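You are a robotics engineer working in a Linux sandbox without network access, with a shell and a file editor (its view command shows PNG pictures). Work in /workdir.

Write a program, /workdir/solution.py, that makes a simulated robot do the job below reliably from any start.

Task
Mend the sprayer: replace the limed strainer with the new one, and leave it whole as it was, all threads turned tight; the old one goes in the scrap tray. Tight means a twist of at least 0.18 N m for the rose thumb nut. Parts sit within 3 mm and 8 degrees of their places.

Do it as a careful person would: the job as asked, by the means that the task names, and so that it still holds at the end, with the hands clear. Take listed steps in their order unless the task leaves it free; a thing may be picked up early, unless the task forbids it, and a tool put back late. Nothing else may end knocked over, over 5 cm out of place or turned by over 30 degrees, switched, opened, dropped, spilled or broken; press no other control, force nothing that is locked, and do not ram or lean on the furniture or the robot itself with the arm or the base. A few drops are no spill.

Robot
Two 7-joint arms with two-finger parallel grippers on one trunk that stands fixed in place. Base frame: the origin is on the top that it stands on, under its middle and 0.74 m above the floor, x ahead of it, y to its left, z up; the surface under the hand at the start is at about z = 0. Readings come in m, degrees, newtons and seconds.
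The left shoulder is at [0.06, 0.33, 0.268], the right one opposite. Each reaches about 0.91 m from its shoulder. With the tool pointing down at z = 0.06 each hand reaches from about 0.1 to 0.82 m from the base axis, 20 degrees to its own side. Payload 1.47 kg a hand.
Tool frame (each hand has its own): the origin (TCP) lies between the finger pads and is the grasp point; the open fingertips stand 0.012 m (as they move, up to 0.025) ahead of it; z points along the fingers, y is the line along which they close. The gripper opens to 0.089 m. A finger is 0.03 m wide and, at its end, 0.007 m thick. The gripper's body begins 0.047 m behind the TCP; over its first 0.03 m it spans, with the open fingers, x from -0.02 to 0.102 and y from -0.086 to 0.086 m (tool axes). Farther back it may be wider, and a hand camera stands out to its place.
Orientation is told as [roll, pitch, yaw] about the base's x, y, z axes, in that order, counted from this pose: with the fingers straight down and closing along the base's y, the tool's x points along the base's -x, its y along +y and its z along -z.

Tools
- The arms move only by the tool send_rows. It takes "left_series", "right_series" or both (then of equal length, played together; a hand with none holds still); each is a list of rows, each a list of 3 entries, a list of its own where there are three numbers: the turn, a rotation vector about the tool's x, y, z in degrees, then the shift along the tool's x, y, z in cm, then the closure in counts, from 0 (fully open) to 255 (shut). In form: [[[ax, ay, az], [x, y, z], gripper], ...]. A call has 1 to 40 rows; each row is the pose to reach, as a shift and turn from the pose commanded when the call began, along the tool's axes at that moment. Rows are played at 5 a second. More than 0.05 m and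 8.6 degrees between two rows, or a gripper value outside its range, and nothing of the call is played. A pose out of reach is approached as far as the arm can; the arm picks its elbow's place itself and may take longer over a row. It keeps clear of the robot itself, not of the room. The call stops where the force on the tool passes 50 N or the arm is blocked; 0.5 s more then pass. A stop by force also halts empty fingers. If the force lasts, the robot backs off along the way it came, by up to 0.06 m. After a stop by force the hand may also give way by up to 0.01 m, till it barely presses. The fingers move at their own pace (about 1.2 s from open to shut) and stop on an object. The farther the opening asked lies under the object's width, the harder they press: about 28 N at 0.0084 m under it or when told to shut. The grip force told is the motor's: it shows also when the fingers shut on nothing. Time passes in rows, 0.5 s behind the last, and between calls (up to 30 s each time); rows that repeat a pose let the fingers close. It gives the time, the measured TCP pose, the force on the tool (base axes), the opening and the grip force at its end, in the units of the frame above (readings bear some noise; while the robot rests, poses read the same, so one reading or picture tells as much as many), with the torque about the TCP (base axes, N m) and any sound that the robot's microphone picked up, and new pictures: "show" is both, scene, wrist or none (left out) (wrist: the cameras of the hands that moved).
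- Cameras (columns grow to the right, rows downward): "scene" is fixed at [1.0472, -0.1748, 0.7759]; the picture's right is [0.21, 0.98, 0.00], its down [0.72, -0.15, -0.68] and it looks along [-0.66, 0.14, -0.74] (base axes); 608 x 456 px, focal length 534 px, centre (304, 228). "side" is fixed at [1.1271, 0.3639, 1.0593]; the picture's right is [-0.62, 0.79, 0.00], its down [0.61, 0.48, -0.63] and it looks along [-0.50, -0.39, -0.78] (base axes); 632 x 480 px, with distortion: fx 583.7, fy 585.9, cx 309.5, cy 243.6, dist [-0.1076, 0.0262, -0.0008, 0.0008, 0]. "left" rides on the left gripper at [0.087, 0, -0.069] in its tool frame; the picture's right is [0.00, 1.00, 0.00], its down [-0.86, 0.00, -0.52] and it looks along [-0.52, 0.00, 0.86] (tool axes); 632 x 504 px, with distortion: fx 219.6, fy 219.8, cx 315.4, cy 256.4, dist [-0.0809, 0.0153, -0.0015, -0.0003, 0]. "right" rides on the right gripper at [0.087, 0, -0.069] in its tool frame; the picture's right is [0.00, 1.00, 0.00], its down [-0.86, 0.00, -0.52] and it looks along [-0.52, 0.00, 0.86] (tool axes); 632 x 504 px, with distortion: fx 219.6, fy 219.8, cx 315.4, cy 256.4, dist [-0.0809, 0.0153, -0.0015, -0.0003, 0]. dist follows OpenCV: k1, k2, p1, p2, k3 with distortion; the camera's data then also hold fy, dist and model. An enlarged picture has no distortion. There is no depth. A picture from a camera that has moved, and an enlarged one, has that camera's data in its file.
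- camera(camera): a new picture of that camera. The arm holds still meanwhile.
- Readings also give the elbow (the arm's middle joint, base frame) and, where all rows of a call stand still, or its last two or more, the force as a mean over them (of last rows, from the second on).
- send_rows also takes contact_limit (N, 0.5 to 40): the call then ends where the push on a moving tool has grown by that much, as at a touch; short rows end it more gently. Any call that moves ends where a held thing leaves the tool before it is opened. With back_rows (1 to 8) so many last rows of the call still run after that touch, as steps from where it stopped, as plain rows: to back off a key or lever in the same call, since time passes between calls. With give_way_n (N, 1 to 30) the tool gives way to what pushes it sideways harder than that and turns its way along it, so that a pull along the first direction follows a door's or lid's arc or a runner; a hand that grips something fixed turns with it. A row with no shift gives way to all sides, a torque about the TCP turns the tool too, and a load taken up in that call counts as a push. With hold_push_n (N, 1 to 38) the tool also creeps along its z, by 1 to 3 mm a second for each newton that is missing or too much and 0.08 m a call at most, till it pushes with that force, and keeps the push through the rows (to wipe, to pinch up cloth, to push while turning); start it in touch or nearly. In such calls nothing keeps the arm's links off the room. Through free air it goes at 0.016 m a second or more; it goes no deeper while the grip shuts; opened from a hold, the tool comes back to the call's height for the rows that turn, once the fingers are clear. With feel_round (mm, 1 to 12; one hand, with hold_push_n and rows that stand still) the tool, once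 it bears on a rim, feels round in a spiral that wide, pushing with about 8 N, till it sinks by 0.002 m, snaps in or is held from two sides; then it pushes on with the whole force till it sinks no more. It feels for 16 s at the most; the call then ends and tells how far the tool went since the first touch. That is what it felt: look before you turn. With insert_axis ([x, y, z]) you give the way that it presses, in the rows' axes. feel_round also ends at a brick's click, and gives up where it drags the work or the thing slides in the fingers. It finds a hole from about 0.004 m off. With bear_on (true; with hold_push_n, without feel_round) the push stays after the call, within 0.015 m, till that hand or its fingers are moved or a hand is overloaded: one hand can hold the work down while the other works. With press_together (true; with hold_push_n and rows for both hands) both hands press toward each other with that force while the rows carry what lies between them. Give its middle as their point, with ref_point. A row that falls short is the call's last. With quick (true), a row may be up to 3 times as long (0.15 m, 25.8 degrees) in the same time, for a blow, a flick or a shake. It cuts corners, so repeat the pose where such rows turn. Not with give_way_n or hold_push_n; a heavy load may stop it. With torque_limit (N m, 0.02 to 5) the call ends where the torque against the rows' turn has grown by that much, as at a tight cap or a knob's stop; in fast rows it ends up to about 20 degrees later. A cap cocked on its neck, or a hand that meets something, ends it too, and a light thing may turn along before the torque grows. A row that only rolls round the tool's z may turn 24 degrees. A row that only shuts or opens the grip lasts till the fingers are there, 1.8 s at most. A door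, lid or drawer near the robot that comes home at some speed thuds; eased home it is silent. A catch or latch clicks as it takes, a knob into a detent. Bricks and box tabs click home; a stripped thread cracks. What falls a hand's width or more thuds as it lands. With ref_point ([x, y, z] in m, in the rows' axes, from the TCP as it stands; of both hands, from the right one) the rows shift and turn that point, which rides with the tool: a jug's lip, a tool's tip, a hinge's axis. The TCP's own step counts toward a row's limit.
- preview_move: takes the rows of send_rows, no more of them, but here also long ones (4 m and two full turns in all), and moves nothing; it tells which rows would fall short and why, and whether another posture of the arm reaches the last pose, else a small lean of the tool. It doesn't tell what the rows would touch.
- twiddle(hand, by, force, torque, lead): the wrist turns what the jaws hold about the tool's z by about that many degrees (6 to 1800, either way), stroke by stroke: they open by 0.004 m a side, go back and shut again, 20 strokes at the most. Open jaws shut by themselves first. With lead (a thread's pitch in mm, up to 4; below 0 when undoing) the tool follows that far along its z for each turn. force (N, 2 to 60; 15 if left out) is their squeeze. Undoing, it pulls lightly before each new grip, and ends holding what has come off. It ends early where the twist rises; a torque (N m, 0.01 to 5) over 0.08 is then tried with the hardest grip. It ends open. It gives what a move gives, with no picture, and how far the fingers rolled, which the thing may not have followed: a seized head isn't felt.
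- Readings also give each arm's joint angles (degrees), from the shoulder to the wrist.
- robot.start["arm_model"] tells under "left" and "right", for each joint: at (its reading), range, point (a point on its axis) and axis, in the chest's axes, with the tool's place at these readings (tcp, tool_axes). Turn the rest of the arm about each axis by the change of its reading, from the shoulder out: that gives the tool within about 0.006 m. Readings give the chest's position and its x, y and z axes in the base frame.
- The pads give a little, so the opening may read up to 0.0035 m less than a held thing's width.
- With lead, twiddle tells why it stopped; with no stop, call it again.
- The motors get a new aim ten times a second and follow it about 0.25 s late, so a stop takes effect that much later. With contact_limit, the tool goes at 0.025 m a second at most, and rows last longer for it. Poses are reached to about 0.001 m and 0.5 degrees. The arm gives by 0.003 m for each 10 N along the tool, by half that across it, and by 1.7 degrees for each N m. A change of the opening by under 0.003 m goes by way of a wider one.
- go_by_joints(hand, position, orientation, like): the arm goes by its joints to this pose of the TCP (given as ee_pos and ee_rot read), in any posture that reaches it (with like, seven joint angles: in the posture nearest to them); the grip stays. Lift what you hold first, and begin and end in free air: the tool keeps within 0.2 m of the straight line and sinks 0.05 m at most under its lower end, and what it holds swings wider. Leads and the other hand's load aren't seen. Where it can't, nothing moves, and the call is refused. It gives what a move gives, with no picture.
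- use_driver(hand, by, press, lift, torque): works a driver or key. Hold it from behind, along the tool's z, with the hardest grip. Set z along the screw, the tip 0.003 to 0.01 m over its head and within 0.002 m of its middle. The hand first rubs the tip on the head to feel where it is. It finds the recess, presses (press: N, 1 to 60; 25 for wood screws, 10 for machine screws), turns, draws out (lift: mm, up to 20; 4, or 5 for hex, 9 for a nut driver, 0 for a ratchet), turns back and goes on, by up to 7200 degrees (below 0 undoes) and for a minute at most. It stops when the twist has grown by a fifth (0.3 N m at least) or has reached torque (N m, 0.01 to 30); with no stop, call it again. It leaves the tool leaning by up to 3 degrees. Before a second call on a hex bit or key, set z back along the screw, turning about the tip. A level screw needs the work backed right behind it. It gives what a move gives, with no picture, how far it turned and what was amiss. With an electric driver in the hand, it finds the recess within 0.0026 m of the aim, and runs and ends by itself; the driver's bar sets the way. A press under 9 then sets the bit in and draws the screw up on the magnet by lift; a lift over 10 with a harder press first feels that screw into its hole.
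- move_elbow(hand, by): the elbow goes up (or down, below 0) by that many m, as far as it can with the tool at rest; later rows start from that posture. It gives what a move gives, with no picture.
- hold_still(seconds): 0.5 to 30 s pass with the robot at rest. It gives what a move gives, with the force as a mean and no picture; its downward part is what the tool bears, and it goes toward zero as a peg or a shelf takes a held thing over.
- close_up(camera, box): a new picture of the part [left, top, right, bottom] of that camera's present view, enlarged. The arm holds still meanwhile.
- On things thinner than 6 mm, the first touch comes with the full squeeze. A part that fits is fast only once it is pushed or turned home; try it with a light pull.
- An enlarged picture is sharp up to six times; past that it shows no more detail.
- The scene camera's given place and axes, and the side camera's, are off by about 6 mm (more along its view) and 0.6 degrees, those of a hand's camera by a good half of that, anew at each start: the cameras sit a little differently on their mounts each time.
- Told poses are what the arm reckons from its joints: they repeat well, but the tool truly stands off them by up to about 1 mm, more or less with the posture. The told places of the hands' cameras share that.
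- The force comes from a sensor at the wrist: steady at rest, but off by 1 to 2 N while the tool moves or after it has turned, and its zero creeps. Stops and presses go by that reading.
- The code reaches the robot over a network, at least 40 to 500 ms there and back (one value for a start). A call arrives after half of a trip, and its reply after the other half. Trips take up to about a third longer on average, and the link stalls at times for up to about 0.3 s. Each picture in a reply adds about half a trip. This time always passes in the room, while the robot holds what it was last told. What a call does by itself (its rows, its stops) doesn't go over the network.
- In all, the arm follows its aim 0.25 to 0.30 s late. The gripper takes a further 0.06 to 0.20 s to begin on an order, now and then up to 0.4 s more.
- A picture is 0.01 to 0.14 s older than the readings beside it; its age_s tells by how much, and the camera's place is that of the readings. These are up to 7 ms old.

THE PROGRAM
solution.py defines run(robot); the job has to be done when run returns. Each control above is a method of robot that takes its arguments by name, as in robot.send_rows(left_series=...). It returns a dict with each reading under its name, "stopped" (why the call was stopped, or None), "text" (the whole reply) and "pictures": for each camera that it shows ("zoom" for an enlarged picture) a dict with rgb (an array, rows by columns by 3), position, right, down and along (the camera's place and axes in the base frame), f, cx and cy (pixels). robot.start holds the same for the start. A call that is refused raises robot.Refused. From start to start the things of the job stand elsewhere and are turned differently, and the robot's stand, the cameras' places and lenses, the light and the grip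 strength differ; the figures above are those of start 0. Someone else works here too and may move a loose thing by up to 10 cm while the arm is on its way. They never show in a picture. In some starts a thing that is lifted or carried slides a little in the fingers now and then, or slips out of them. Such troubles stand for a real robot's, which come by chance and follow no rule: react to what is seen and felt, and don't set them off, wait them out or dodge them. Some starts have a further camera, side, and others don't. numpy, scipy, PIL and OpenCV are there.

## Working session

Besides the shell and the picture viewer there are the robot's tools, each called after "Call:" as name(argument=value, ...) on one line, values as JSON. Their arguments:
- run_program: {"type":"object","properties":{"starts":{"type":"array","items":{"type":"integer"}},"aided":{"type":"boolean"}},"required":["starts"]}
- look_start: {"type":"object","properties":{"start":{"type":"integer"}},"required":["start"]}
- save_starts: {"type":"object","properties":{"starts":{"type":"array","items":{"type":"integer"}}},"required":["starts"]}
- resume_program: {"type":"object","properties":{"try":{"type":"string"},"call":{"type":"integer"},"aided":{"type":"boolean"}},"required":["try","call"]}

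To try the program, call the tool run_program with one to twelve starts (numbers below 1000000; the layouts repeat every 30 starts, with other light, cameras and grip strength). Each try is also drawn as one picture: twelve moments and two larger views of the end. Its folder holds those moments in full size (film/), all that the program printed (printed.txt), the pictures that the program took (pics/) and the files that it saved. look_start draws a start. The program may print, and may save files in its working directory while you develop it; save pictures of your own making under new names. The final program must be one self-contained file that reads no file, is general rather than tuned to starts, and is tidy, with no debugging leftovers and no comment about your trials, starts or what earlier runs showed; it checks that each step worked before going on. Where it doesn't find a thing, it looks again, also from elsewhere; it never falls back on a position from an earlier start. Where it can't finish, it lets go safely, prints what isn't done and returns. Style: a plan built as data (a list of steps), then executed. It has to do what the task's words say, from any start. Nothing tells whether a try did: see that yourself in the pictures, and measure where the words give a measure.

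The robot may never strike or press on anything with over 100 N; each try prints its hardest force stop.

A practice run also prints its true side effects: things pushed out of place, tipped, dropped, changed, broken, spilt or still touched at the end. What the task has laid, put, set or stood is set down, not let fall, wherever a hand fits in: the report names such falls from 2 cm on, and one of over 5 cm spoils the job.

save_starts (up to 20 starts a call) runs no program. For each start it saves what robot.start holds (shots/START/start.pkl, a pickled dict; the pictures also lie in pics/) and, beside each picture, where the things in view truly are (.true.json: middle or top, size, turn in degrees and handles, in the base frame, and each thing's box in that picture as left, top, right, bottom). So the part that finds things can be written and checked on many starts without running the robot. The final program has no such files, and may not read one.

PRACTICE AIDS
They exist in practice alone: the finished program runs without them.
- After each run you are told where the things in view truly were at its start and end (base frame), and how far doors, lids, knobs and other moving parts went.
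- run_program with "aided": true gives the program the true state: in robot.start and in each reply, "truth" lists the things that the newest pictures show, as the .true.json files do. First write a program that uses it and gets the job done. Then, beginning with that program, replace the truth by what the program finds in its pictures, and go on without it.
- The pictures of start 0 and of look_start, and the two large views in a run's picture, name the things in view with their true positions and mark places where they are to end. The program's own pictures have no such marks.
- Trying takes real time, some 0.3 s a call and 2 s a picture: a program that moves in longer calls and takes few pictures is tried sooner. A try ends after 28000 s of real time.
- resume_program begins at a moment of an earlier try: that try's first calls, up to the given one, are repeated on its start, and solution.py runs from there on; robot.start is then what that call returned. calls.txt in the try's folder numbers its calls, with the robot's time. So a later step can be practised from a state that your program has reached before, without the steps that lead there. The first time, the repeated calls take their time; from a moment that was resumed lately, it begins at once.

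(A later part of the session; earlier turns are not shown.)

```bash
cd /workdir && ls && wc -l src/* && cat build.sh && cat src/a_head.py src/b_vision.py
```

```text
build.sh
dev
lg
mont.py
pics
runs
shots
solution.py
src
start0
  216 src/a_head.py
  413 src/b_vision.py
  101 src/c_bench.py
  364 src/d_arm.py
  796 src/e_job.py
 1890 total
#!/bin/bash
cd /workdir; cat src/[a-e]_*.py "$@" > solution.py; python3 -c "import ast;ast.parse(open('/workdir/solution.py').read())"; wc -l solution.py
"""Mend the sprayer: exchange its limed strainer for the new one.

A strainer, the rose and a thumb nut sit on one upright stud. One hand does
the whole job while the other is raised out of its way. Things are found by
their colour and then measured by fitting their outlines in enlarged pictures
of the hand's camera. PLAN, at the end of the file, lists the steps.

Lengths are in metres, angles in degrees, forces in N and twists in N m.
"""
from dataclasses import dataclass, field
from functools import cache, cached_property
from itertools import cycle, product
from typing import Callable, NamedTuple

import cv2
import numpy as np
from scipy.spatial.transform import Rotation

UP = np.array([0.0, 0.0, 1.0])
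LEVEL = np.eye(3)[:2]


class Setback(Exception):
    """A step did not work out; it may be tried again."""


# ------------------------------------------------------------------ the things

@dataclass(frozen=True)
class Part:
    """A round part. Depths count from its top face along its axis."""
    name: str
    colour: str
    radius: float
    height: float
    bands: tuple            # depths of the edges that run round its wall
    rings: tuple            # (radius, depth) of the circles on its two faces
    seat: float = 0.0       # height of its underside when it rests on the stud
    bite: float = 0.0       # depth to which the fingertips reach
    two_way: bool = False   # whether both of its ends are alike

    @property
    def waist(self):
        """Depth of the middle of the wall: the point that a pose refers to."""
        return (self.bands[0] + self.bands[-1]) / 2

    @property
    def foot(self):
        """Distance from the waist to the underside."""
        return self.height - self.waist

    def below(self, upright):
        """How far it reaches under its waist when its axis has this upward component."""
        return max(self.foot * upright, -self.waist * upright) + self.radius * np.sqrt(max(1 - upright ** 2, 0))


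def strainer(name, colour):
    rings = ((0.0111, 0), (0.0044, 0), (0.0036, 0.0008), (0.0111, 0.022), (0.0044, 0.022), (0.0036, 0.0212))
    return Part(name, colour, 0.01185, 0.022, (0.0008, 0.0043, 0.0177, 0.0212), rings,
                seat=0.081, bite=0.018, two_way=True)


OLD = strainer("limed strainer", "beige")
NEW = strainer("new strainer", "green")
ROSE = Part("rose", "blue", 0.0285, 0.033, (0.0008, 0.0035, 0.032),
            ((0.0277, 0), (0.0048, 0), (0.025, 0.033)), seat=0.075, bite=0.024)
NUT = Part("thumb nut", "brass", 0.0125, 0.016, (0.0008, 0.0104),
           ((0.0119, 0), (0.0039, 0), (0.0033, 0.0006), (0.0088, 0.016), (0.0039, 0.016), (0.0033, 0.0154)),
           seat=0.1145, bite=0.0125)
STUD = Part("stud", "brass", 0.0029, 0.011, (0.001, 0.011), ((0.002, 0),))

STUD_TOP = 0.121
ROSE_TOP = ROSE.seat + ROSE.height
PITCH = 0.001
PLATE_TOP = 0.006
TIGHT, TIGHT_AIM = 0.18, 0.26

TRAY_HALF, TRAY_TOP, TRAY_FLOOR = (0.065, 0.05), 0.028, 0.004

LEAFLET_WIDTH, LEAFLET_DEPTH, LEAFLET_TOP, LEAFLET_LEAN = 0.42, 0.193, 0.265, 0.135
LEAFLET_INK = np.array([[float(c) for c in row] for row in """
    .3332432223443323413323331.1
    12.......23.....2632....1342
    12.......12....13632....1572
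    .....483...................2
    ...3398521...11..11..2441.12
    ..1555542....65..53..5662163
    ..587441.....32.263..5882462
    .35753.......223663...535662
    ...22.......2223631..2334422
    .........1..2333221..3333322
    14.....252........2334243331
    12.....352.....1..1..2332..1
    ...........141692.1..5763..1
    .....1.....47798531..5873..1
    ....55...1.3764541...5863..1
    ....11..431787441....5763..1
    ...133115335753......5663..1
    ...3334663..22....1..5663..1
    ...4555642........1..3442111
    1111111111111111111111111111
    """.replace(".", "0").split()], np.float32)

# Balls (x, y, z, radius) that cover the robot's leaning mast and its foot.
MAST_BALLS = [(0, 0, 0.04, 0.06), *((x, 0, 0.11, 0.04) for x in (-0.085, -0.045, -0.005, 0.03)),
              *((0.019 - 0.255 * z, 0, z, 0.028) for z in np.arange(0.1, 0.7, 0.015))]

# Hue range; least saturation where a surface glances and where it faces the camera; greatest saturation.
COLOURS = {
    "green": (100, 170, 0.25, 0.35, 2.0),
    "blue": (203, 245, 0.28, 0.48, 2.0),
    "red": (-20, 11, 0.45, 0.45, 2.0),
    "brass": (29, 62, 0.42, 0.42, 2.0),
    "beige": (28, 70, 0.15, 0.15, 0.55),
}


class Pose(NamedTuple):
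    """Where a part is: the middle of its wall and its axis, bottom to top."""
    centre: np.ndarray
    axis: np.ndarray


class Place(NamedTuple):
    """Where something stands on the bench, and how it is turned."""
    x: float
    y: float
    yaw: float


# ------------------------------------------------------------------- geometry

def unit(vectors):
    return vectors / np.maximum(np.linalg.norm(vectors, axis=-1, keepdims=True), 1e-9)


def wrap(angle):
    return (angle + 180) % 360 - 180


def angle_between(a, b):
    return float(np.degrees(np.arccos(np.clip(np.dot(a, b), -1, 1))))


def rotation(vector):
    return Rotation.from_rotvec(vector, degrees=True).as_matrix()


def rotation_vector(matrix):
    return Rotation.from_matrix(matrix).as_rotvec(degrees=True)


def swing(a, b):
    """Rotation vector of the least turn that takes direction a to b."""
    return unit(np.cross(a, b)) * angle_between(a, b)


def heading(yaw):
    """Level unit vectors for one or many yaw angles."""
    yaw = np.radians(yaw)
    return np.stack([np.cos(yaw), np.sin(yaw), np.zeros_like(yaw)], -1)


def at_height(point, z):
    return np.array([point[0], point[1], z])


def flat_distance(a, b):
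    return float(np.hypot(a[0] - b[0], a[1] - b[1]))


def placed(places, points):
    """Points of a thing's own frame in the base frame, for one or many places."""
    places, points = np.asarray(places, float), np.asarray(points, float)
    along = heading(places[..., 2])[..., None, :]
    origin = (places * [1, 1, 0])[..., None, :]
    return origin + points[:, :1] * along + points[:, 1:2] * np.cross(UP, along) + points[:, 2:] * UP


def seen_from(place, points):
    """Points of the base frame in a thing's own frame."""
    return (np.asarray(points) - at_height(place, 0)) @ rotation(UP * place.yaw)


def grid(*ranges):
    return np.stack(np.meshgrid(*ranges, indexing="ij"), -1).reshape(-1, len(ranges))


def spread(reach, step):
    """Evenly spaced values from -reach to reach, zero among them."""
    count = int(round(reach / step))
    return np.arange(-count, count + 1) * step


def in_batches(score, candidates):
    return np.hstack([score(candidates[i:i + 2000]) for i in range(0, len(candidates), 2000)])


def best_of(score, candidates, count):
    """The candidates with the highest scores, best first."""
    return candidates[np.argsort(-in_batches(score, candidates))[:count]]


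def climb(score, start, steps, halvings):
    """Pattern search for a nearby maximum; gives its place and its value."""
    moves = np.array(list(product((0, -1, 1), repeat=len(start))))
    best, steps = np.array(start, float), np.array(steps, float)
    for _ in range(40):
        values = score(best + moves * steps)
        choice = int(np.argmax(values))
        best += moves[choice] * steps
        if choice == 0:
            if halvings == 0:
                break
            steps, halvings = steps / 2, halvings - 1
    return best, float(values[choice])


# --------------------------------------------------------------------- seeing

def ramp(values, start, width):
    return np.clip((values - start) / width + 0.5, 0, 1)


def blurred(image, sigma):
    return cv2.GaussianBlur(image, (0, 0), max(float(sigma), 0.3))


def white_balance(rgb):
    """Channel gains that make the grey things in a picture neutral."""
    image = rgb.astype(np.float32) / 255
    _, saturation, value = cv2.split(cv2.cvtColor(image, cv2.COLOR_RGB2HSV))
    greys = image[(saturation < 0.25) & (value > 0.2) & (value < 0.95)]
    if len(greys) < 1000:
        return np.ones(3, np.float32)
    return 1 / np.median(greys / greys.mean(1, keepdims=True), 0)


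class View:
    """A picture with its camera. mount corrects the camera's told place and axes."""

    def __init__(self, camera, picture, gains, mount):
        told = np.array([picture["right"], picture["down"], picture["along"]], float).T
        self.camera = camera
        self.origin = picture["position"] + told @ mount[:3]
        self.axes = told @ rotation(mount[3:])
        self.focal = np.array([picture["f"], picture.get("fy", picture["f"])])
        self.middle = np.array([picture["cx"], picture["cy"]]) - 0.5
        self.distortion = picture.get("dist", np.zeros(5))
        self.image = picture["rgb"].astype(np.float32) * (gains / 255).astype(np.float32)
        self.size = np.array(self.image.shape[1::-1])
        self._tints, self._edges = {}, {}

    def project(self, points):
        x, y, z = np.moveaxis((points - self.origin) @ self.axes, -1, 0)
        x, y = x / np.maximum(z, 1e-3), y / np.maximum(z, 1e-3)
        k1, k2, p1, p2, _ = self.distortion
        r2 = x * x + y * y
        if k1 or k2:
            gain = 1 + r2 * (k1 + k2 * r2)
            x, y = (x * gain + 2 * p1 * x * y + p2 * (r2 + 2 * x * x),
                    y * gain + 2 * p2 * x * y + p1 * (r2 + 2 * y * y))
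        pixels = np.stack([x, y], -1) * self.focal + self.middle
        return np.where(((z > 0.01) & (r2 < 5))[..., None], pixels, -1000.0)

    def scale(self, point):
        """Pixels per metre at a point."""
        return self.focal[0] / np.linalg.norm(point - self.origin)

    def onto_height(self, point, z):
        """Slides a point along its line of sight to a known height."""
        ray = point - self.origin
        return self.origin + ray * (z - self.origin[2]) / ray[2]

    @cached_property
    def unhidden(self):
        """Zero where the robot's mast stands in the picture, else one."""
        mask = np.ones(self.image.shape[:2], np.float32)
        for *centre, radius in MAST_BALLS:
            cv2.circle(mask, self.project(centre).astype(int).tolist(), int(radius * self.scale(centre)), 0, -1)
        return mask

    @cached_property
    def hsv(self):
        return cv2.split(cv2.cvtColor(blurred(self.image, 0.8), cv2.COLOR_RGB2HSV))

    def tint(self, colour, glancing=False):
        """For each pixel, how much it has that colour, from 0 to 1."""
        if (colour, glancing) not in self._tints:
            hue, saturation, value = self.hsv
            low, high, faint, pale, deep = COLOURS[colour]
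            self._tints[colour, glancing] = (
                ramp(np.abs(wrap(hue - (low + high) / 2)), (high - low) / 2, -6) * ramp(value, 0.09, 0.06)
                * ramp(saturation, faint if glancing else pale, 0.1) * ramp(saturation, deep, -0.1))
        return self._tints[colour, glancing]

    @cached_property
    def _edge_field(self):
        """Edge strength, evened out locally, times (cos, sin) of twice the normal's angle."""
        logs = np.log(blurred(self.image, 1.3) + 0.08)
        grey = logs.mean(2, keepdims=True)
        layers = np.concatenate([grey, 1.5 * (logs - grey)], 2)
        dx, dy = (cv2.Sobel(layers, cv2.CV_32F, *order) / 8 for order in ((1, 0), (0, 1)))
        xx, yy, xy = (dx * dx).sum(2), (dy * dy).sum(2), (dx * dy).sum(2)
        strength = np.sqrt(xx + yy) + 1e-6
        grain = 0.005 + 2.5 * np.median(strength)
        peak = cv2.dilate(strength, np.ones((7, 7), np.uint8))
        weight = 1 / (peak ** 2 + grain ** 2)
        return np.stack([(xx - yy) * weight, 2 * xy * weight], -1).astype(np.float32)

    def edges(self, sigma):
        """The edge field, spread over about sigma pixels."""
        sigma = max(1, round(sigma))
        if sigma not in self._edges:
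            self._edges[sigma] = blurred(self._edge_field, sigma) * float(np.hypot(1, sigma / 1.5))
        return self._edges[sigma]


def sample(image, pixels):
    """Bilinear values of an image at an array of pixels; zero outside it."""
    flat = pixels.reshape(-1, 2).astype(np.float32)
    padded = np.concatenate([flat, np.zeros((-len(flat) % 512, 2), np.float32)])
    values = cv2.remap(image, padded.reshape(-1, 512, 2), None, cv2.INTER_LINEAR)
    return values.reshape(len(padded), -1)[:len(flat)].reshape(pixels.shape[:-1] + image.shape[2:])


@cache
def outline(part):
    """A part's edges and its coloured skin: points, tangents and the normals of the adjoining faces.

    They are given about its waist, with x toward the camera and z on its axis.
    """
    def arc(radius, depth, angles, slopes=(0, 0), fan=1.0):
        angles, slopes = np.asarray(angles, float), np.radians(slopes) * np.sign(part.waist - depth)
        normals = np.cos(slopes)[:, None] * heading(fan * angles)[:, None] + np.outer(np.sin(slopes), UP)
        return radius * heading(angles) + (part.waist - depth) * UP, heading(angles + 90), normals

    depths, rims = np.linspace(part.bands[0], part.bands[-1], 12)[1:-1], (part.bands[0], part.bands[-1])
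    edges = [arc(radius, depth, range(0, 360, 18), (90, 90)) for radius, depth in part.rings]
    edges += [arc(part.radius, depth, range(0, 360, 10), (0, 45 * (depth in rims)))
              for depth in part.bands if part is not STUD]
    edges += [arc(part.radius, depth, (-84, 84), fan=0.0) for depth in depths]
    skin = [arc(part.radius, depth, spread(60, 20)) for depth in depths[::3]]
    skin += [arc(radius - 0.0025, depth, range(0, 360, 15), (90, 90)) for radius, depth in part.rings
             if radius > 0.6 * part.radius and (part is not ROSE or depth > 0)]
    return [[np.concatenate(column) for column in zip(*arcs)] for arcs in (edges, skin)]


def match(view, part, poses, slack):
    """How well the edges and the colour agree with poses (rows of centre and axis)."""
    centres, axes = poses[:, :3], unit(poses[:, 3:])
    sight = view.origin - centres
    across = unit(np.cross(axes, sight) + 1e-9)
    frames = np.stack([np.cross(across, axes), across, axes], 1)
    eye = np.sum(frames * sight[:, None], 2)

    def pixels(points):
        return view.project(centres[:, None] + points @ frames)

    def visible_mean(values, points, normals, if_hidden):
        facing = np.max([eye @ face.T - np.sum(points * face, 1) for face in normals.swapaxes(0, 1)], 0)
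        weights = ramp(facing / np.linalg.norm(eye, axis=1, keepdims=True), 0.12, 0.12)
        return ((weights * values).sum(1) + 2 * if_hidden) / (weights.sum(1) + 2)

    (points, tangents, normals), (skin, _, skin_normals) = outline(part)
    places = pixels(points)
    u, v = np.moveaxis(unit(pixels(points + 1e-4 * tangents) - places), -1, 0)
    found = sample(view.edges(slack * view.scale(np.round(centres.mean(0), 2))), places)
    along = np.tanh(found[..., 0] * (v * v - u * u) - found[..., 1] * 2 * u * v)
    return (visible_mean(along, points, normals, 0.0),
            visible_mean(sample(view.tint(part.colour, glancing=True), pixels(skin)), skin, skin_normals, 0.5))


class Fit(NamedTuple):
    pose: Pose
    edge: float
    colour: float

    @property
    def good(self):
        return self.edge > 0.25 and self.colour > 0.15

    @property
    def clear(self):
        return self.good and self.edge > 0.3

    @property
    def sure(self):
        return self.good and self.edge > 0.42

    @property
    def merit(self):
        return self.edge + 0.3 * min(self.colour, 0.3)


def refine(view, part, pose, shifts, turns):
    """Fits a part's outline near a pose, free along shifts and about turns (None: any lean)."""
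    if turns is None:
        turns = np.linalg.svd(pose.axis[None])[2][1:]
    shifts, turns = np.reshape(shifts, (-1, 3)), np.reshape(turns, (-1, 3))
    top = pose.centre + part.waist * pose.axis

    def poses(values):
        axes = unit(pose.axis + np.cross(values[:, len(shifts):] @ turns, pose.axis))
        return np.hstack([top + values[:, :len(shifts)] @ shifts - part.waist * axes, axes])

    values = np.zeros(len(shifts) + len(turns))
    for slack, step in ((0.0008, 0.001), (0.0003, 0.0004), (0.00012, 0.0002)):
        steps = [step] * len(shifts) + [step / part.radius] * len(turns)
        values, _ = climb(lambda v: match(view, part, poses(v), slack)[0], values, steps, 1)
    found = poses(values[None])
    edge, colour = match(view, part, found, 0.0002)
    return Fit(Pose(found[0, :3], found[0, 3:]), float(edge[0]), float(colour[0]))


def fit_part(view, part, guesses, shifts=LEVEL, turns=()):
    """The best fit that the most promising of many guessed poses lead to."""
    edge, colour = in_batches(lambda poses: match(view, part, poses, 0.001), guesses)
    # Glare can bleach a top face, so one of the rankings asks for little colour.
    starts = {k for enough in (1, 0.2) for k in np.argsort(-edge - 0.5 * np.minimum(colour, enough))[:3]}
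    fits = [refine(view, part, Pose(*np.split(guesses[k], 2)), shifts, turns) for k in starts]
    return max(fits, key=lambda fit: fit.merit)


def guesses_round(centre, axis, reach, step=0.002):
    """Poses on a level grid round a centre."""
    centres = centre + grid(spread(reach, step), spread(reach, step), [0.0])
    return np.hstack([centres, np.broadcast_to(axis, centres.shape)])


def fit_upright(view, part, centre, reach):
    """Fits a part that stands upright at a known height."""
    return fit_part(view, part, guesses_round(centre, UP, reach, min(0.002, reach / 4)))


def fit_resting(view, part, near, reach, floor):
    """Fits a loose part near a point, whether it stands, lies, leans or is upside down."""
    def guesses(leans, yaw_step):
        axes = [tool_axes(yaw, 180 - lean)[:, 2] for lean in leans for yaw in np.arange(0.0, 360, yaw_step)]
        return np.vstack([guesses_round(view.onto_height(near, floor + part.below(axis[2])), axis, reach, reach / 8)
                          for axis in axes])

    fits = [fit_upright(view, part, view.onto_height(near, floor + part.foot), reach)]
    if not fits[0].sure:
        fits.append(fit_part(view, part, guesses([90], 15), turns=UP))
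        if not part.two_way:
            fits.append(fit_part(view, part, guesses([180], 360)))
    best = max(fits, key=lambda fit: fit.merit)
    if best.sure:
        return best
    leans = (20, 45, 70) if part.two_way else (20, 45, 70, 115, 155)
    leaning = fit_part(view, part, guesses(leans, 30), [*LEVEL, 3 * unit(near - view.origin)], None)
    return leaning if leaning.merit > best.merit + 0.05 else best


def fit_held(view, part, expected, axes):
    """Fits a part between the pads of a tool with these axes, where it may have slid or swung."""
    x, y, z = axes.T
    sight = unit(expected.centre - view.origin)
    moves = grid(spread(0.012, 0.002), spread(0.016, 0.002), spread(48, 8))
    guesses = np.hstack([expected.centre + moves[:, :2] @ [x, z],
                         rotation(np.outer(moves[:, 2], y)) @ expected.axis])
    moved = fit_part(view, part, guesses, [np.cross(sight, y), y, 3 * sight], y)
    unmoved = refine(view, part, expected, [np.cross(expected.axis, y), y], ())
    near = np.linalg.norm(unmoved.pose.centre - expected.centre) < 0.002
    return unmoved if unmoved.edge > (0.85 if near else 1) * moved.edge else moved


def behind_leaflet(leaflet, origin, points):
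    """Which points the leaflet's sheet hides from a camera."""
    eye, ends = seen_from(leaflet, origin), seen_from(leaflet, points)
    normal = np.array([0, -LEAFLET_TOP, LEAFLET_LEAN])
    with np.errstate(divide="ignore", invalid="ignore"):
        share = (eye @ normal) / ((eye - ends) @ normal)
        hit = eye + (ends - eye) * share[..., None]
    return ((share > 0) & (share < 1.05) & (np.abs(hit[..., 0]) < LEAFLET_WIDTH / 2 + 0.015)
            & (hit[..., 2] > 0.02) & (hit[..., 2] < LEAFLET_TOP + 0.01))


def sightings(views, colour, radius, height, leaflet=None):
    """Places where blobs of a colour and size show: (point, views that show it), best first."""
    cell = 0.004
    xs, ys = np.arange(-0.35, 1.05, cell), np.arange(-0.9, 0.9, cell)
    points = grid(xs, ys, [height]).reshape(len(xs), len(ys), 3)
    answers = []
    for view in views:
        tint = sample(view.tint(colour), view.project(points))
        if leaflet is not None:
            tint[behind_leaflet(leaflet, view.origin, points)] = 0
        blob = blurred(tint, 0.7 * radius / cell) - 1.2 * blurred(tint, 2.2 * radius / cell)
        answers.append(blurred(cv2.dilate(np.clip(blob, 0, 1), np.ones((5, 5), np.uint8)), 2))
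    total, found = np.sum(answers, 0), []
    while len(found) < 5 and total.max() > 0.06:
        index = np.unravel_index(np.argmax(total), total.shape)
        order = np.argsort([-answer[index] for answer in answers])
        found.append((points[index], [views[k] for k in order if answers[k][index] > 0.03]))
        total[np.linalg.norm(points - points[index], axis=-1) < 0.04 + radius] = 0
    return found


def find_handle(views, axis):
    """The yaw at which the sprayer's black handle leaves its head."""
    yaws = np.arange(-180.0, 180.0, 2.0)
    places = grid([axis[0]], [axis[1]], yaws)
    spine = placed(places, grid(np.linspace(0.06, 0.17, 12), spread(0.008, 0.008), [0.056]))
    darkness = np.zeros(len(yaws))
    for view in views:
        value = view.hsv[2]
        dark = ramp(value / np.median(value), 0.45, -0.3) * ramp(view.hsv[1], 0.4, -0.1) * view.unhidden
        seen = sample(dark, view.project(spine)).mean(1)
        darkness += seen - 0.5 * (np.roll(seen, 12) + np.roll(seen, -12))
    return float(yaws[np.argmax(darkness)]), float(darkness.max())


def find_leaflet(views, near):
    """The middle of the leaflet's front edge, by its print, and how well that agrees."""
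    def scorer(shrink):
        ink = cv2.resize(LEAFLET_INK, None, fx=1 / shrink, fy=1 / shrink, interpolation=cv2.INTER_AREA)
        up, across = ((np.arange(n) + 0.5) / n for n in ink.shape)
        up, across = grid(1 - up, across - 0.5).T
        sheet = np.stack([across * LEAFLET_WIDTH, up * LEAFLET_LEAN, up * LEAFLET_TOP], 1)
        shades = [-np.log(0.1 + blurred(view.image.mean(2), 0.006 * shrink * view.scale(near)))
                  for view in views]

        def score(places):
            points, total = placed(places, sheet), np.zeros(len(places))
            normals = unit(LEAFLET_LEAN * UP + LEAFLET_TOP * heading(places[:, 2] - 90))
            for view, shade in zip(views, shades):
                rows = np.sum(unit(view.origin - points.mean(1)) * normals, 1) > 0.2
                if rows.any():
                    pixels = view.project(points[rows])
                    weights = sample(view.unhidden, pixels)
                    count = weights.sum(1, keepdims=True) + 1e-6
                    a, b = (weights * (v - (weights * v).sum(1, keepdims=True) / count)
                            for v in (sample(shade, pixels), ink.ravel()))
                    agreement = (a * b).sum(1) / np.sqrt(((a * a).sum(1) + 0.1) * (b * b).sum(1) + 1e-6)
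                    total[rows] += np.maximum(agreement, 0) ** 3 * weights.mean(1)
            return total
        return score

    places = grid(near[0] + spread(0.45, 0.025), near[1] + spread(0.45, 0.025), np.arange(0, 360, 10.0))
    coarse, fine = scorer(2), scorer(1)
    starts = [climb(coarse, start, (0.012, 0.012, 5), 1)[0] for start in best_of(coarse, places, 12)]
    place, value = max((climb(fine, start, (0.008, 0.008, 3), 2) for start in starts), key=lambda r: r[1])
    return Place(*place), value


def fit_tray(view, near):
    """The tray's place near a point, and how well its red outline on the grey bench agrees."""
    red = blurred(view.tint("red"), 0.0015 * view.scale(near))
    gaudy = ramp(view.hsv[1], 0.35, 0.1)

    def along_border(image, places, margin, z):
        a, b, t = TRAY_HALF[0] + margin, TRAY_HALF[1] + margin, spread(0.8, 0.2)
        border = np.concatenate([grid(a * t, [-b, b], [z]), grid([-a, a], b * t, [z])])
        return sample(image, view.project(placed(places, border)))

    def score(places):
        rim = along_border(red, places, -0.004, TRAY_TOP)
        outside = np.minimum(along_border(red, places, 0.005, TRAY_TOP), along_border(red, places, 0.005, 0))
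        return (rim - outside).mean(1) - np.maximum(along_border(gaudy, places, 0.04, 0).mean(1) - 0.3, 0)

    places = grid(near[0] + spread(0.06, 0.006), near[1] + spread(0.06, 0.006), np.arange(0, 180, 10.0))
    place, value = max((climb(score, start, (0.003, 0.003, 4), 2) for start in best_of(score, places, 4)),
                       key=lambda result: result[1])
    return Place(*place), value


def solve_mount(views, points, height):
    """How a hand camera sits off its told place, from views of one point at a known height.

    Gives the correction, the point and the largest disagreement that is left.
    """
    rows, sides = [np.diag([1 / 0.004] * 3 + [1 / 0.4] * 3 + [0, 0])], [np.zeros(8)]
    for view, point in zip(views, points):
        ray = unit(point - view.origin)
        weight = (np.eye(3) - 0.75 * np.outer(ray, ray)) / 0.0002
        turning = np.radians(np.cross(view.axes.T, point - view.origin).T)
        rows.append(weight @ np.hstack([view.axes, turning, -np.eye(3)[:, :2]]))
        sides.append(weight @ (height * UP - point))
    matrix, side = np.vstack(rows), np.concatenate(sides)
    answer = np.linalg.lstsq(matrix, side, rcond=None)[0]
    return answer[:6], at_height(answer[6:], height), 0.0002 * np.abs(matrix @ answer - side)[8:].max()


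class Eyes:
    """Takes pictures, and keeps what is known about each camera."""

    def __init__(self, robot, arms):
        self.robot, self.arms = robot, arms
        self.first = robot.start["pictures"]
        self.gains = {name: white_balance(picture["rgb"]) for name, picture in self.first.items()}
        self.mounts = {name: np.zeros(6) for name in self.first}
        self.first_tools = {side: arm.tool for side, arm in arms.items()}

    def on_tool(self, camera):
        """The told place of a hand's camera in its tool's frame."""
        return self.first_tools[camera].inward(self.first[camera]["position"])

    def shoot(self, camera, box=None):
        """A new picture. A hand's camera is placed by the readings of its settled arm."""
        arm = self.arms.get(camera)
        if arm:
            arm.settle()
        reply = self.robot.close_up(camera=camera, box=box) if box else self.robot.camera(camera=camera)
        picture = reply["pictures"]["zoom" if box else camera]
        return dict(picture, position=arm.tool.outward(self.on_tool(camera))) if arm else picture

    def view(self, camera, picture):
        return View(camera, picture, self.gains[camera], self.mounts[camera])

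    def first_views(self):
        return [self.view(camera, picture) for camera, picture in self.first.items()]

    def look(self, camera):
        return self.view(camera, self.shoot(camera))

    def zoom(self, camera, point, reach):
        """An enlarged picture that shows about that far round a point."""
        wide = self.view(camera, self.first[camera])
        if camera in self.arms:
            point = self.first_tools[camera].outward(self.arms[camera].tool.inward(point))
        sight = unit(point - wide.origin)
        across = unit(np.cross(sight, wide.axes[:, 1]))
        ring = reach * heading(np.arange(0, 360, 45))[:, :2] @ [across, np.cross(sight, across)]
        pixels = wide.project(point + ring)
        low = np.clip(pixels.min(0), 0, wide.size - 24)
        high = np.clip(pixels.max(0), low + 24, wide.size)
        return self.view(camera, self.shoot(camera, [*low.tolist(), *high.tolist()]))
```

```bash
cd /workdir && cat src/c_bench.py src/d_arm.py
```

```text
# ------------------------------------------------------------------ the bench

WALL = 0.54     # from the stud to the wall that runs behind the sprayer's bolted-down jig
SHOULDERS = {"left": np.array([0.06, 0.33, 0.268]), "right": np.array([0.06, -0.33, 0.268])}


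class Block(NamedTuple):
    """An obstacle that stands on the bench: a rectangle, widened by a margin."""
    place: Place
    middle: tuple
    half: tuple
    margin: float
    top: float

    def beside(self, points):
        out = np.abs(seen_from(self.place, points)[..., :2] - self.middle) - self.half
        return np.linalg.norm(np.maximum(out, 0), axis=-1) + np.minimum(out.max(-1), 0) - self.margin

    def distance(self, points):
        beside, above = self.beside(points), points[..., 2] - self.top
        return np.hypot(np.maximum(beside, 0), np.maximum(above, 0)) + np.minimum(np.maximum(beside, above), 0)


def post(point, radius, top):
    return Block(Place(point[0], point[1], 0.0), (0, 0), (0, 0), radius, top)


ROBOT_BODY = [Block(Place(0, 0, 0), (-0.08, 0), (0.07, 0), 0.025, 1.0),
              Block(Place(0, 0, 0), (-0.025, 0), (0.05, 0), 0.042, 0.12),
              *(post(shoulder, 0.065, 0.2) for shoulder in SHOULDERS.values())]


@dataclass
class Bench:
    """What is known about where everything is."""
    stud: np.ndarray = None         # the point on the bench under the stud
    handle: float = None            # yaw of the sprayer's handle
    leaflet: Place = None
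    tray: Place = None
    on_stud: list = field(default_factory=lambda: [OLD, ROSE, NUT])
    loose: dict = field(default_factory=dict)

    def along_handle(self, middle, half, top):
        return Block(Place(*self.stud[:2], self.handle), middle, half, 0, top)

    def wall(self):
        """The wall behind the bench, which leaves room at least for the arms' own bases."""
        shoulders = seen_from(Place(*self.stud[:2], self.handle), list(SHOULDERS.values()))
        return self.along_handle((0, max(WALL, shoulders[:, 1].max() + 0.165) + 1), (3, 1), 3)

    def stack(self):
        """The sprayer's head and what is on its stud."""
        tops = [(0.03, OLD.seat)] + [(part.radius, part.seat + part.height) for part in self.on_stud]
        return [post(self.stud, *top) for top in tops]

    def floors(self):
        """The raised surfaces on which a part can rest."""
        found = self.stack()
        if self.handle is not None:
            found.append(self.along_handle((0.075, 0), (0.125, 0.06), PLATE_TOP))
        if self.tray is not None:
            found.append(Block(self.tray, (0, 0), TRAY_HALF, 0, TRAY_FLOOR))
        return found

    def floor(self, point, reach=0.0):
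        """Height of the highest surface under a point, or within reach of it."""
        return max([block.top for block in self.floors() if block.beside(point) < reach and block.top < point[2]],
                   default=0.0)

    def in_tray(self, point):
        return bool(np.all(np.abs(seen_from(self.tray, point)[:2]) < TRAY_HALF))

    def blocks(self, skip):
        found = list(ROBOT_BODY)
        if self.stud is not None:
            found.append(post(self.stud, STUD.radius, STUD_TOP))
            found += [block._replace(top=block.top - 0.003) for block in self.stack()]
        if self.handle is not None:
            found += [self.along_handle((0.04, -0.007), (0.018, 0.021), 0.07),
                      self.along_handle((0.127, -0.01), (0.083, 0.036), 0.075), self.wall()]
        if self.tray is not None:
            a, b = TRAY_HALF
            for sign in (-1, 1):
                found.append(Block(self.tray, (sign * (a - 0.002), 0), (0, b), 0.002, TRAY_TOP))
                found.append(Block(self.tray, (0, sign * (b - 0.002)), (a, 0), 0.002, TRAY_TOP))
        return found + [post(pose.centre, part.radius + 0.002, pose.centre[2] + part.radius)
                        for part, pose in self.loose.items() if part is not skip]

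    def distance(self, points, skip=None):
        """From each point to the nearest thing that stands on the bench."""
        distances = [block.distance(points) for block in self.blocks(skip)]
        if self.leaflet is not None:
            local = seen_from(self.leaflet, points)
            front = local @ unit(np.array([0, -LEAFLET_TOP, LEAFLET_LEAN]))
            back = (local - [0, LEAFLET_DEPTH, 0]) @ unit(np.array([0, LEAFLET_TOP, LEAFLET_DEPTH - LEAFLET_LEAN]))
            section = np.max([front, back, local[..., 2] - LEAFLET_TOP], 0)
            end = np.abs(local[..., 0]) - LEAFLET_WIDTH / 2
            distances.append(np.where(end > 0, np.hypot(end, np.maximum(section, 0)), section) - 0.01)
        return np.min(distances, 0)


# ------------------------------------------------------------------- the arms

FULL_OPENING = 0.0897
PAD_WIDTH = 0.03
UPPER_ARM, FOREARM = 0.2977, 0.3512
ROLL_LIMIT = 135.0


class Slipped(Setback):
    """The part that was held has left the fingers."""


class OutOfReach(Setback):
    """No way was found to where the hand has to go."""


class Tool(NamedTuple):
    """A pose of the tool: its TCP, and its axes as columns."""
    position: np.ndarray
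    axes: np.ndarray

    def outward(self, point):
        return self.position + self.axes @ point

    def inward(self, point):
        return self.axes.T @ (point - self.position)

    def shifted(self, shift):
        return Tool(self.position + shift, self.axes)

    def backed_off(self, distance):
        return self.shifted(-distance * self.axes[:, 2])


class Load(NamedTuple):
    """A part in the fingers, with its pose in the tool's frame."""
    part: Part
    pose: Pose

    def lowest(self, axes):
        """How far under the part's centre it, or else a fingertip, would touch a floor."""
        corners = grid([-PAD_WIDTH / 2, PAD_WIDTH / 2], [0.0], [fingertip(2 * self.part.radius)])
        return max(self.part.below(axes[2] @ self.pose.axis), *(self.pose.centre - corners) @ axes[2])


def tool_axes(yaw, tilt=0.0):
    """Fingers down with the camera on the side of yaw, then leant so that the camera rises."""
    out, sine, cosine = heading(yaw), np.sin(np.radians(tilt)), np.cos(np.radians(tilt))
    return np.column_stack([cosine * out + sine * UP, np.cross(out, UP), sine * out - cosine * UP])


def fingertip(opening):
    """How far the fingertips stand ahead of the TCP."""
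    return float(np.interp(opening, (0, 0.024, 0.04, 0.059, 0.075, 0.089),
                           (0.0243, 0.025, 0.024, 0.0212, 0.017, 0.012)))


def finger_balls(opening):
    """Balls (x, y, z, radius) in the tool's frame that cover the fingers."""
    half, tip = opening / 2, fingertip(opening)
    finger = [(x, half + y, tip - back, radius) for x in (-0.011, 0, 0.011)
              for y, back, radius in ((0.004, 0.005, 0.005), (0.006, 0.018, 0.007), (0.009, 0.035, 0.008))]
    return np.array([(x, side * y, z, radius) for x, y, z, radius in finger for side in (-1, 1)])


def hand_balls(opening):
    """The same for the knuckles, the gripper's body, its camera and the wrist."""
    half = opening / 2
    paired = [(0, half + 0.018, -0.035, 0.014), (0, half + 0.03, -0.058, 0.014),
              (0, 0.032, -0.068, 0.024), (0, 0.018, -0.105, 0.036), (0.089, 0.008, -0.075, 0.02)]
    single = [(0, 0, -0.068, 0.024), (-0.044, 0, -0.093, 0.02), (-0.044, 0, -0.113, 0.02),
              (0.06, 0, -0.105, 0.015), *((0, 0, z, 0.048) for z in (-0.15, -0.19, -0.23, -0.27))]
    return np.array(single + [(x, side * y, z, radius) for x, y, z, radius in paired for side in (-1, 1)])


class Arm:
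    """One arm: its readings, its moves, and what it needs to keep clear of the bench."""

    def __init__(self, robot, side, bench):
        self.robot, self.side, self.bench = robot, side, bench
        self.shoulder = SHOULDERS[side]
        self.other_arm = post(self.shoulder * [1, -1, 1], 0.11, 0.6)
        self.reading = robot.start
        self.aim = self.tool            # the pose that is commanded
        self.opening = FULL_OPENING     # the opening that is commanded
        self.load = None
        self.settled = True

    # readings

    @property
    def tool(self):
        turn = Rotation.from_euler("xyz", self.reading[f"{self.side}_ee_rot"], degrees=True)
        return Tool(np.array(self.reading[f"{self.side}_ee_pos"]), turn.as_matrix() @ tool_axes(180.0))

    @property
    def width(self):
        return self.reading[f"{self.side}_width"]

    @property
    def joints(self):
        return self.reading[f"{self.side}_joint angles"]

    @property
    def twist(self):
        """The torque on the tool about the vertical."""
        return self.reading[f"{self.side}_moment"][2]

    @property
    def gripping(self):
        return self.reading[f"{self.side}_finger_force"] > 3 and self.width > 0.008

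    def grips(self, part):
        """Whether the fingers are shut across a part's diameter."""
        return self.gripping and abs(self.width - 2 * part.radius) < 0.0045

    def check_load(self):
        if self.load and not self.gripping:
            raise Slipped(f"the {self.load.part.name} left the fingers")

    def settle(self):
        """Lets the arm come to rest after a move and reads it anew."""
        if not self.settled:
            self.reading, self.settled = self.robot.hold_still(seconds=0.6), True
            self.check_load()

    # the arm's shape

    def bearing(self, point):
        return float(np.degrees(np.arctan2(point[1] - self.shoulder[1], point[0] - self.shoulder[0])))

    def stance(self, tool, roll_near=0.0):
        """A pose as the shoulder sees it: distance, bearing, height, two leans and roll."""
        bearing, lean = self.bearing(tool.position), swing(-UP, tool.axes[:, 2])
        camera_side = rotation(-lean) @ tool.axes[:, 0]
        roll = np.degrees(np.arctan2(camera_side[1], camera_side[0])) - bearing
        return np.array([flat_distance(tool.position, self.shoulder), bearing, tool.position[2],
                         *(rotation(-UP * bearing) @ lean)[:2], roll_near + wrap(roll - roll_near)])

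    def tool_at(self, stance):
        distance, bearing, height, lean_x, lean_y, roll = stance
        return Tool(at_height(self.shoulder + distance * heading(bearing), height),
                    rotation(UP * bearing) @ rotation([lean_x, lean_y, 0]) @ tool_axes(roll))

    @property
    def present_stance(self):
        wrist_turn = self.joints[4] + self.joints[6]
        return self.stance(self.aim, wrist_turn if self.side == "left" else -wrist_turn)

    def shape(self, tools):
        """Where the wrist and the raised elbow are at each pose, and the level direction of the arm."""
        positions, axes = (np.array(column) for column in zip(*tools))
        out, pointing = unit((positions - self.shoulder) * [1, 1, 0]), axes[:, :, 2]
        wrist = positions - 0.247 * pointing - 0.076 * unit(np.cross(pointing, np.cross(out, pointing)))
        span = np.linalg.norm(wrist - self.shoulder, axis=1, keepdims=True)
        line = (wrist - self.shoulder) / span
        along = (UPPER_ARM ** 2 - FOREARM ** 2 + span ** 2) / (2 * span)
        rise = np.sqrt(np.maximum(UPPER_ARM ** 2 - along ** 2, 0))
        return wrist, self.shoulder + along * line + rise * unit(np.cross(line, np.cross(UP, out))), out

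    def wrist_bends(self, tools):
        """How far the hand is bent down from the forearm; the wrist may flip over where that is below zero."""
        wrist, elbow, out = self.shape(tools)
        under = unit(np.cross(np.cross(UP, out), wrist - elbow))
        return np.sum(unit(under - 0.22 * unit(wrist - elbow)) * [tool.axes[:, 2] for tool in tools], 1)

    def assess(self, tools, opening, skip=None, leeway=0.0, loaded=False):
        """For each pose: the least gap to anything, and how far the wrist is from the shoulder.

        The part to skip is no obstacle, and the fingers' gaps count as wider by the leeway.
        """
        positions, axes = (np.array(column) for column in zip(*tools))
        wrist, elbow, out = self.shape(tools)
        forearm = wrist[:, None] + np.linspace(0, 1, 8)[:, None] * (elbow - wrist)[:, None]
        housing = elbow[:, None] + np.array([[-0.085], [0.03]]) * np.cross(UP, out)[:, None]
        gaps = [self.bench.distance(np.hstack([forearm, housing]), skip) - 0.055, forearm[..., 2] - 0.065]

        def spots(balls):
            return positions[:, None] + balls[:, :3] @ axes.transpose(0, 2, 1)

        balls = hand_balls(opening)
        gaps.append(spots(balls)[..., 2] - balls[:, 3] + 0.006)
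        gaps.append(self.other_arm.distance(spots(balls)) - balls[:, 3] + np.maximum(0.2 - spots(balls)[..., 2], 0))
        balls = np.vstack([balls, finger_balls(opening) - [0, 0, 0, leeway]])
        if loaded:
            part, pose = self.load
            balls = np.vstack([balls, [*pose.centre, np.hypot(part.radius, part.foot)]])
        gaps.append(self.bench.distance(spots(balls), skip) - balls[:, 3])
        ahead = np.sum((wrist - self.shoulder) * out, 1) > 0.06
        return np.hstack(gaps).min(1), ahead * np.linalg.norm(wrist - self.shoulder, axis=1)

    def strain(self, tools, opening, skip=None, leeway=0.0):
        """How awkward each pose is; infinite where it is blocked or out of reach."""
        gaps, spans = self.assess(tools, opening, skip, leeway)
        rolls = np.array([self.stance(tool)[5] for tool in tools])
        cost = (50 * np.maximum(0.025 - gaps, 0) + 25 * np.maximum(spans - 0.625, 0)
                + 15 * np.maximum(0.18 - spans, 0) + 3 * np.maximum(0.1 - self.wrist_bends(tools), 0)
                + np.abs(rolls - self.present_stance[5]) / 400)
        possible = (gaps > 0.003) & (spans > 0.142) & (spans < 0.642) & (np.abs(rolls) < ROLL_LIMIT + 20)
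        return np.where(possible, cost, np.inf)

    # rows

    def rows(self, tools):
        closure = int(np.clip(round(255 * (1 - self.opening / FULL_OPENING)), 0, 255))
        rows, turn = [], np.zeros(3)
        for tool in tools:
            least = rotation_vector(self.aim.axes.T @ tool.axes)
            turn = least - 360 * unit(least) * (np.linalg.norm(least - turn) > 180)
            rows.append([turn.round(4).tolist(), (100 * self.aim.inward(tool.position)).round(4).tolist(), closure])
        return rows

    def reaches(self, tools):
        thinned = tools[::-1][::len(tools) // 40 + 1][::-1]
        try:
            reply = self.robot.preview_move(**{f"{self.side}_series": self.rows(thinned)})
        except self.robot.Refused:
            return False
        return "every row is in reach" in reply["text"]

    def play(self, tools, **limits):
        """Plays up to 40 poses. Tells whether one of the limits ended the move."""
        self.reading = self.robot.send_rows(**{f"{self.side}_series": self.rows(tools)}, **limits)
        self.settled = False
        stopped, short = self.reading["stopped"], "out of reach" in self.reading["text"]
        if stopped and "on the row's line" in stopped:
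            way = unit(tools[-1].position - self.aim.position)
            self.aim = tools[-1].shifted(way * np.dot(self.tool.position - tools[-1].position, way))
        elif stopped or short or "hold_push_n" in limits:
            self.aim = self.tool
        else:
            self.aim = tools[-1]
        self.check_load()
        if short:
            raise Setback("the arm fell short of a pose")
        if stopped and not limits:
            raise Setback(stopped)
        return bool(stopped)

    def follow(self, tools):
        """Moves through free air, and corrects the record of the commanded pose by the readings."""
        for first in range(0, len(tools), 40):
            self.play(tools[first:first + 40])
        turn = rotation_vector(self.tool.axes @ self.aim.axes.T)
        self.aim = Tool(0.7 * self.aim.position + 0.3 * self.tool.position, rotation(0.3 * turn) @ self.aim.axes)

    # simple moves

    def line(self, goal, step=0.02, start=None):
        start = start or self.aim
        shift, turn = goal.position - start.position, rotation_vector(goal.axes @ start.axes.T)
        count = int(max(np.linalg.norm(shift) / step, np.linalg.norm(turn) / 7)) + 1
        return [Tool(start.position + shift * share, rotation(turn * share) @ start.axes)
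                for share in np.arange(1, count + 1) / count]

    def glide(self, goal):
        self.follow(self.line(goal))

    def feel(self, shift, force, speed):
        """Shifts the tool till it meets that force. Tells whether it did."""
        tools = self.line(self.aim.shifted(shift), speed / 5)
        return any(self.play(tools[first:first + 40], contact_limit=force) for first in range(0, len(tools), 40))

    def set_opening(self, opening):
        self.opening = opening
        self.play([self.aim])

    def release(self, opening):
        self.load = None
        self.set_opening(opening)

    def roll(self, angle, opening, rise=0.0, step=23.0, **limits):
        """Sets the fingers, then turns about the tool's axis, counter-clockwise seen from above."""
        count = int(np.ceil(max(abs(angle), 1) / step))
        shares = np.arange(0 if opening != self.opening else 1, count + 1) / count
        self.opening = opening
        return self.play([Tool(self.aim.backed_off(rise * share).position,
                               self.aim.axes @ rotation(-UP * angle * share)) for share in shares], **limits)

    # longer ways

    def raised(self, stance, height, distance):
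        """A stance at least this high and this far out, drawn in as far as the arm's length asks."""
        if stance[2] >= height and stance[0] >= distance:
            return stance
        lifted = np.tile(stance, (25, 1))
        lifted[:, 0], lifted[:, 2] = max(stance[0], distance) - 0.01 * np.arange(25), max(stance[2], height)
        _, spans = self.assess([self.tool_at(row) for row in lifted], self.width)
        return lifted[np.argmax(spans < 0.638)]

    def ways(self, goal):
        """Clear ways to a pose, round the shoulder and over what is between; the lowest first."""
        start, end = self.present_stance, self.stance(goal)
        opening = self.width if self.load else max(self.width, self.opening)
        heights = [0.0] + [z for z in np.arange(0.08, 0.39, 0.03) if z > min(start[2], end[2])]
        for distance, height in product((0.0, 0.42), heights):
            corners = [start, *(self.raised(stance, height, distance) for stance in (start, end)), end]
            stances = [start]
            for a, b in zip(corners, corners[1:]):
                change = b - a
                length = np.linalg.norm([change[0], np.radians(change[1]) * max(a[0], b[0]), change[2]])
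                turn = abs(change[1] + change[5]) + np.hypot(*change[3:5])
                turn += abs(change[5]) * np.radians(max(np.hypot(*a[3:5]), np.hypot(*b[3:5])))
                count = int(np.ceil(max(length / (0.018 if self.load else 0.035), turn / 8)))
                stances += [a + change * (k + 1) / count for k in range(count)]
            tools = [self.tool_at(stance) for stance in stances]
            halfway = [self.tool_at((a + b) / 2) for a, b in zip(stances, stances[1:])]
            gaps, spans = self.assess([tools[0], goal] + tools + halfway, opening, loaded=bool(self.load))
            ends = np.array([tool.position for tool in (tools[0], goal)])
            away = np.linalg.norm([tool.position - ends for tool in tools + halfway], axis=2)
            wanted = np.minimum(0.02, (gaps[:2] - 0.003 + 0.1 * np.maximum(away - 0.1, 0)).min(1))
            if np.all(gaps[2:] >= wanted) and spans.max() <= max(0.645, spans[0]):
                yield tools[1:] or [goal]

    def raise_elbow(self):
        """Brings the elbow back up: rolling the hand swings it aside and winds up the shoulder."""
        if 15 < abs(self.joints[2]) < 95:
            self.reading, self.settled = self.robot.move_elbow(hand=self.side, by=0.3), False
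            self.check_load()

    def travel(self, goal, then=None, opening=None):
        """Goes to a pose if it can, and if the pose then can be reached from there."""
        if opening and self.width > self.opening + 0.003:
            self.set_opening(opening)
        self.opening = opening or self.opening
        onward = self.line(then, start=goal) if then else []
        for _, way in zip(range(2), self.ways(goal)):
            if self.reaches(way + onward):
                self.follow(way)
                self.raise_elbow()
                return True
        return False

    def visit(self, distance, bearing, height, roll=None):
        """Takes the hand, pointing down, to a place in free air if it can."""
        roll = np.clip(self.present_stance[5], -ROLL_LIMIT, ROLL_LIMIT) if roll is None else roll
        goal = self.tool_at((distance, bearing, height, 0, 0, roll))
        return np.isfinite(self.strain([goal], self.width)[0]) and self.travel(goal)

    def stretch(self):
        """Reaches out into free air, from where more ways are open, and unwinds the arm if need be."""
        def merit(bearing):
            room = self.bench.distance(self.shoulder + 0.5 * heading(bearing))
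            return min(room, 0.3) - abs(bearing - self.present_stance[1]) / 1000

        bearings = sorted(spread(45, 15), key=merit, reverse=True)[:3]
        if (any(self.visit(0.5, bearing, height, 0) for bearing in bearings for height in (0.27, 0.2))
                and max(abs(self.joints[2]), abs(self.joints[4])) > 95):
            like = [-np.sign(self.shoulder[1]) * self.present_stance[1], 0, 0, 80, 0, 90, 0]
            self.reading = self.robot.go_by_joints(hand=self.side, position=at_height(self.aim.position, 0.38).tolist(),
                                                   orientation=self.reading[f"{self.side}_ee_rot"], like=like)
            self.aim, self.settled = self.tool, False
            self.check_load()

    def park(self):
        """Raises the hand out of the other arm's way, by a bow that keeps its elbow from going back."""
        distance, bearing, height = self.present_stance[:3]
        if height < 0.49:
            self.visit(max(distance, 0.44), bearing, 0.42)
            bearing = -15 * np.sign(self.shoulder[1])
            if not (self.visit(0.3, bearing, 0.6) or self.visit(0.37, bearing, 0.51)):
                raise Setback(f"the {self.side} arm cannot get out of the way")
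```

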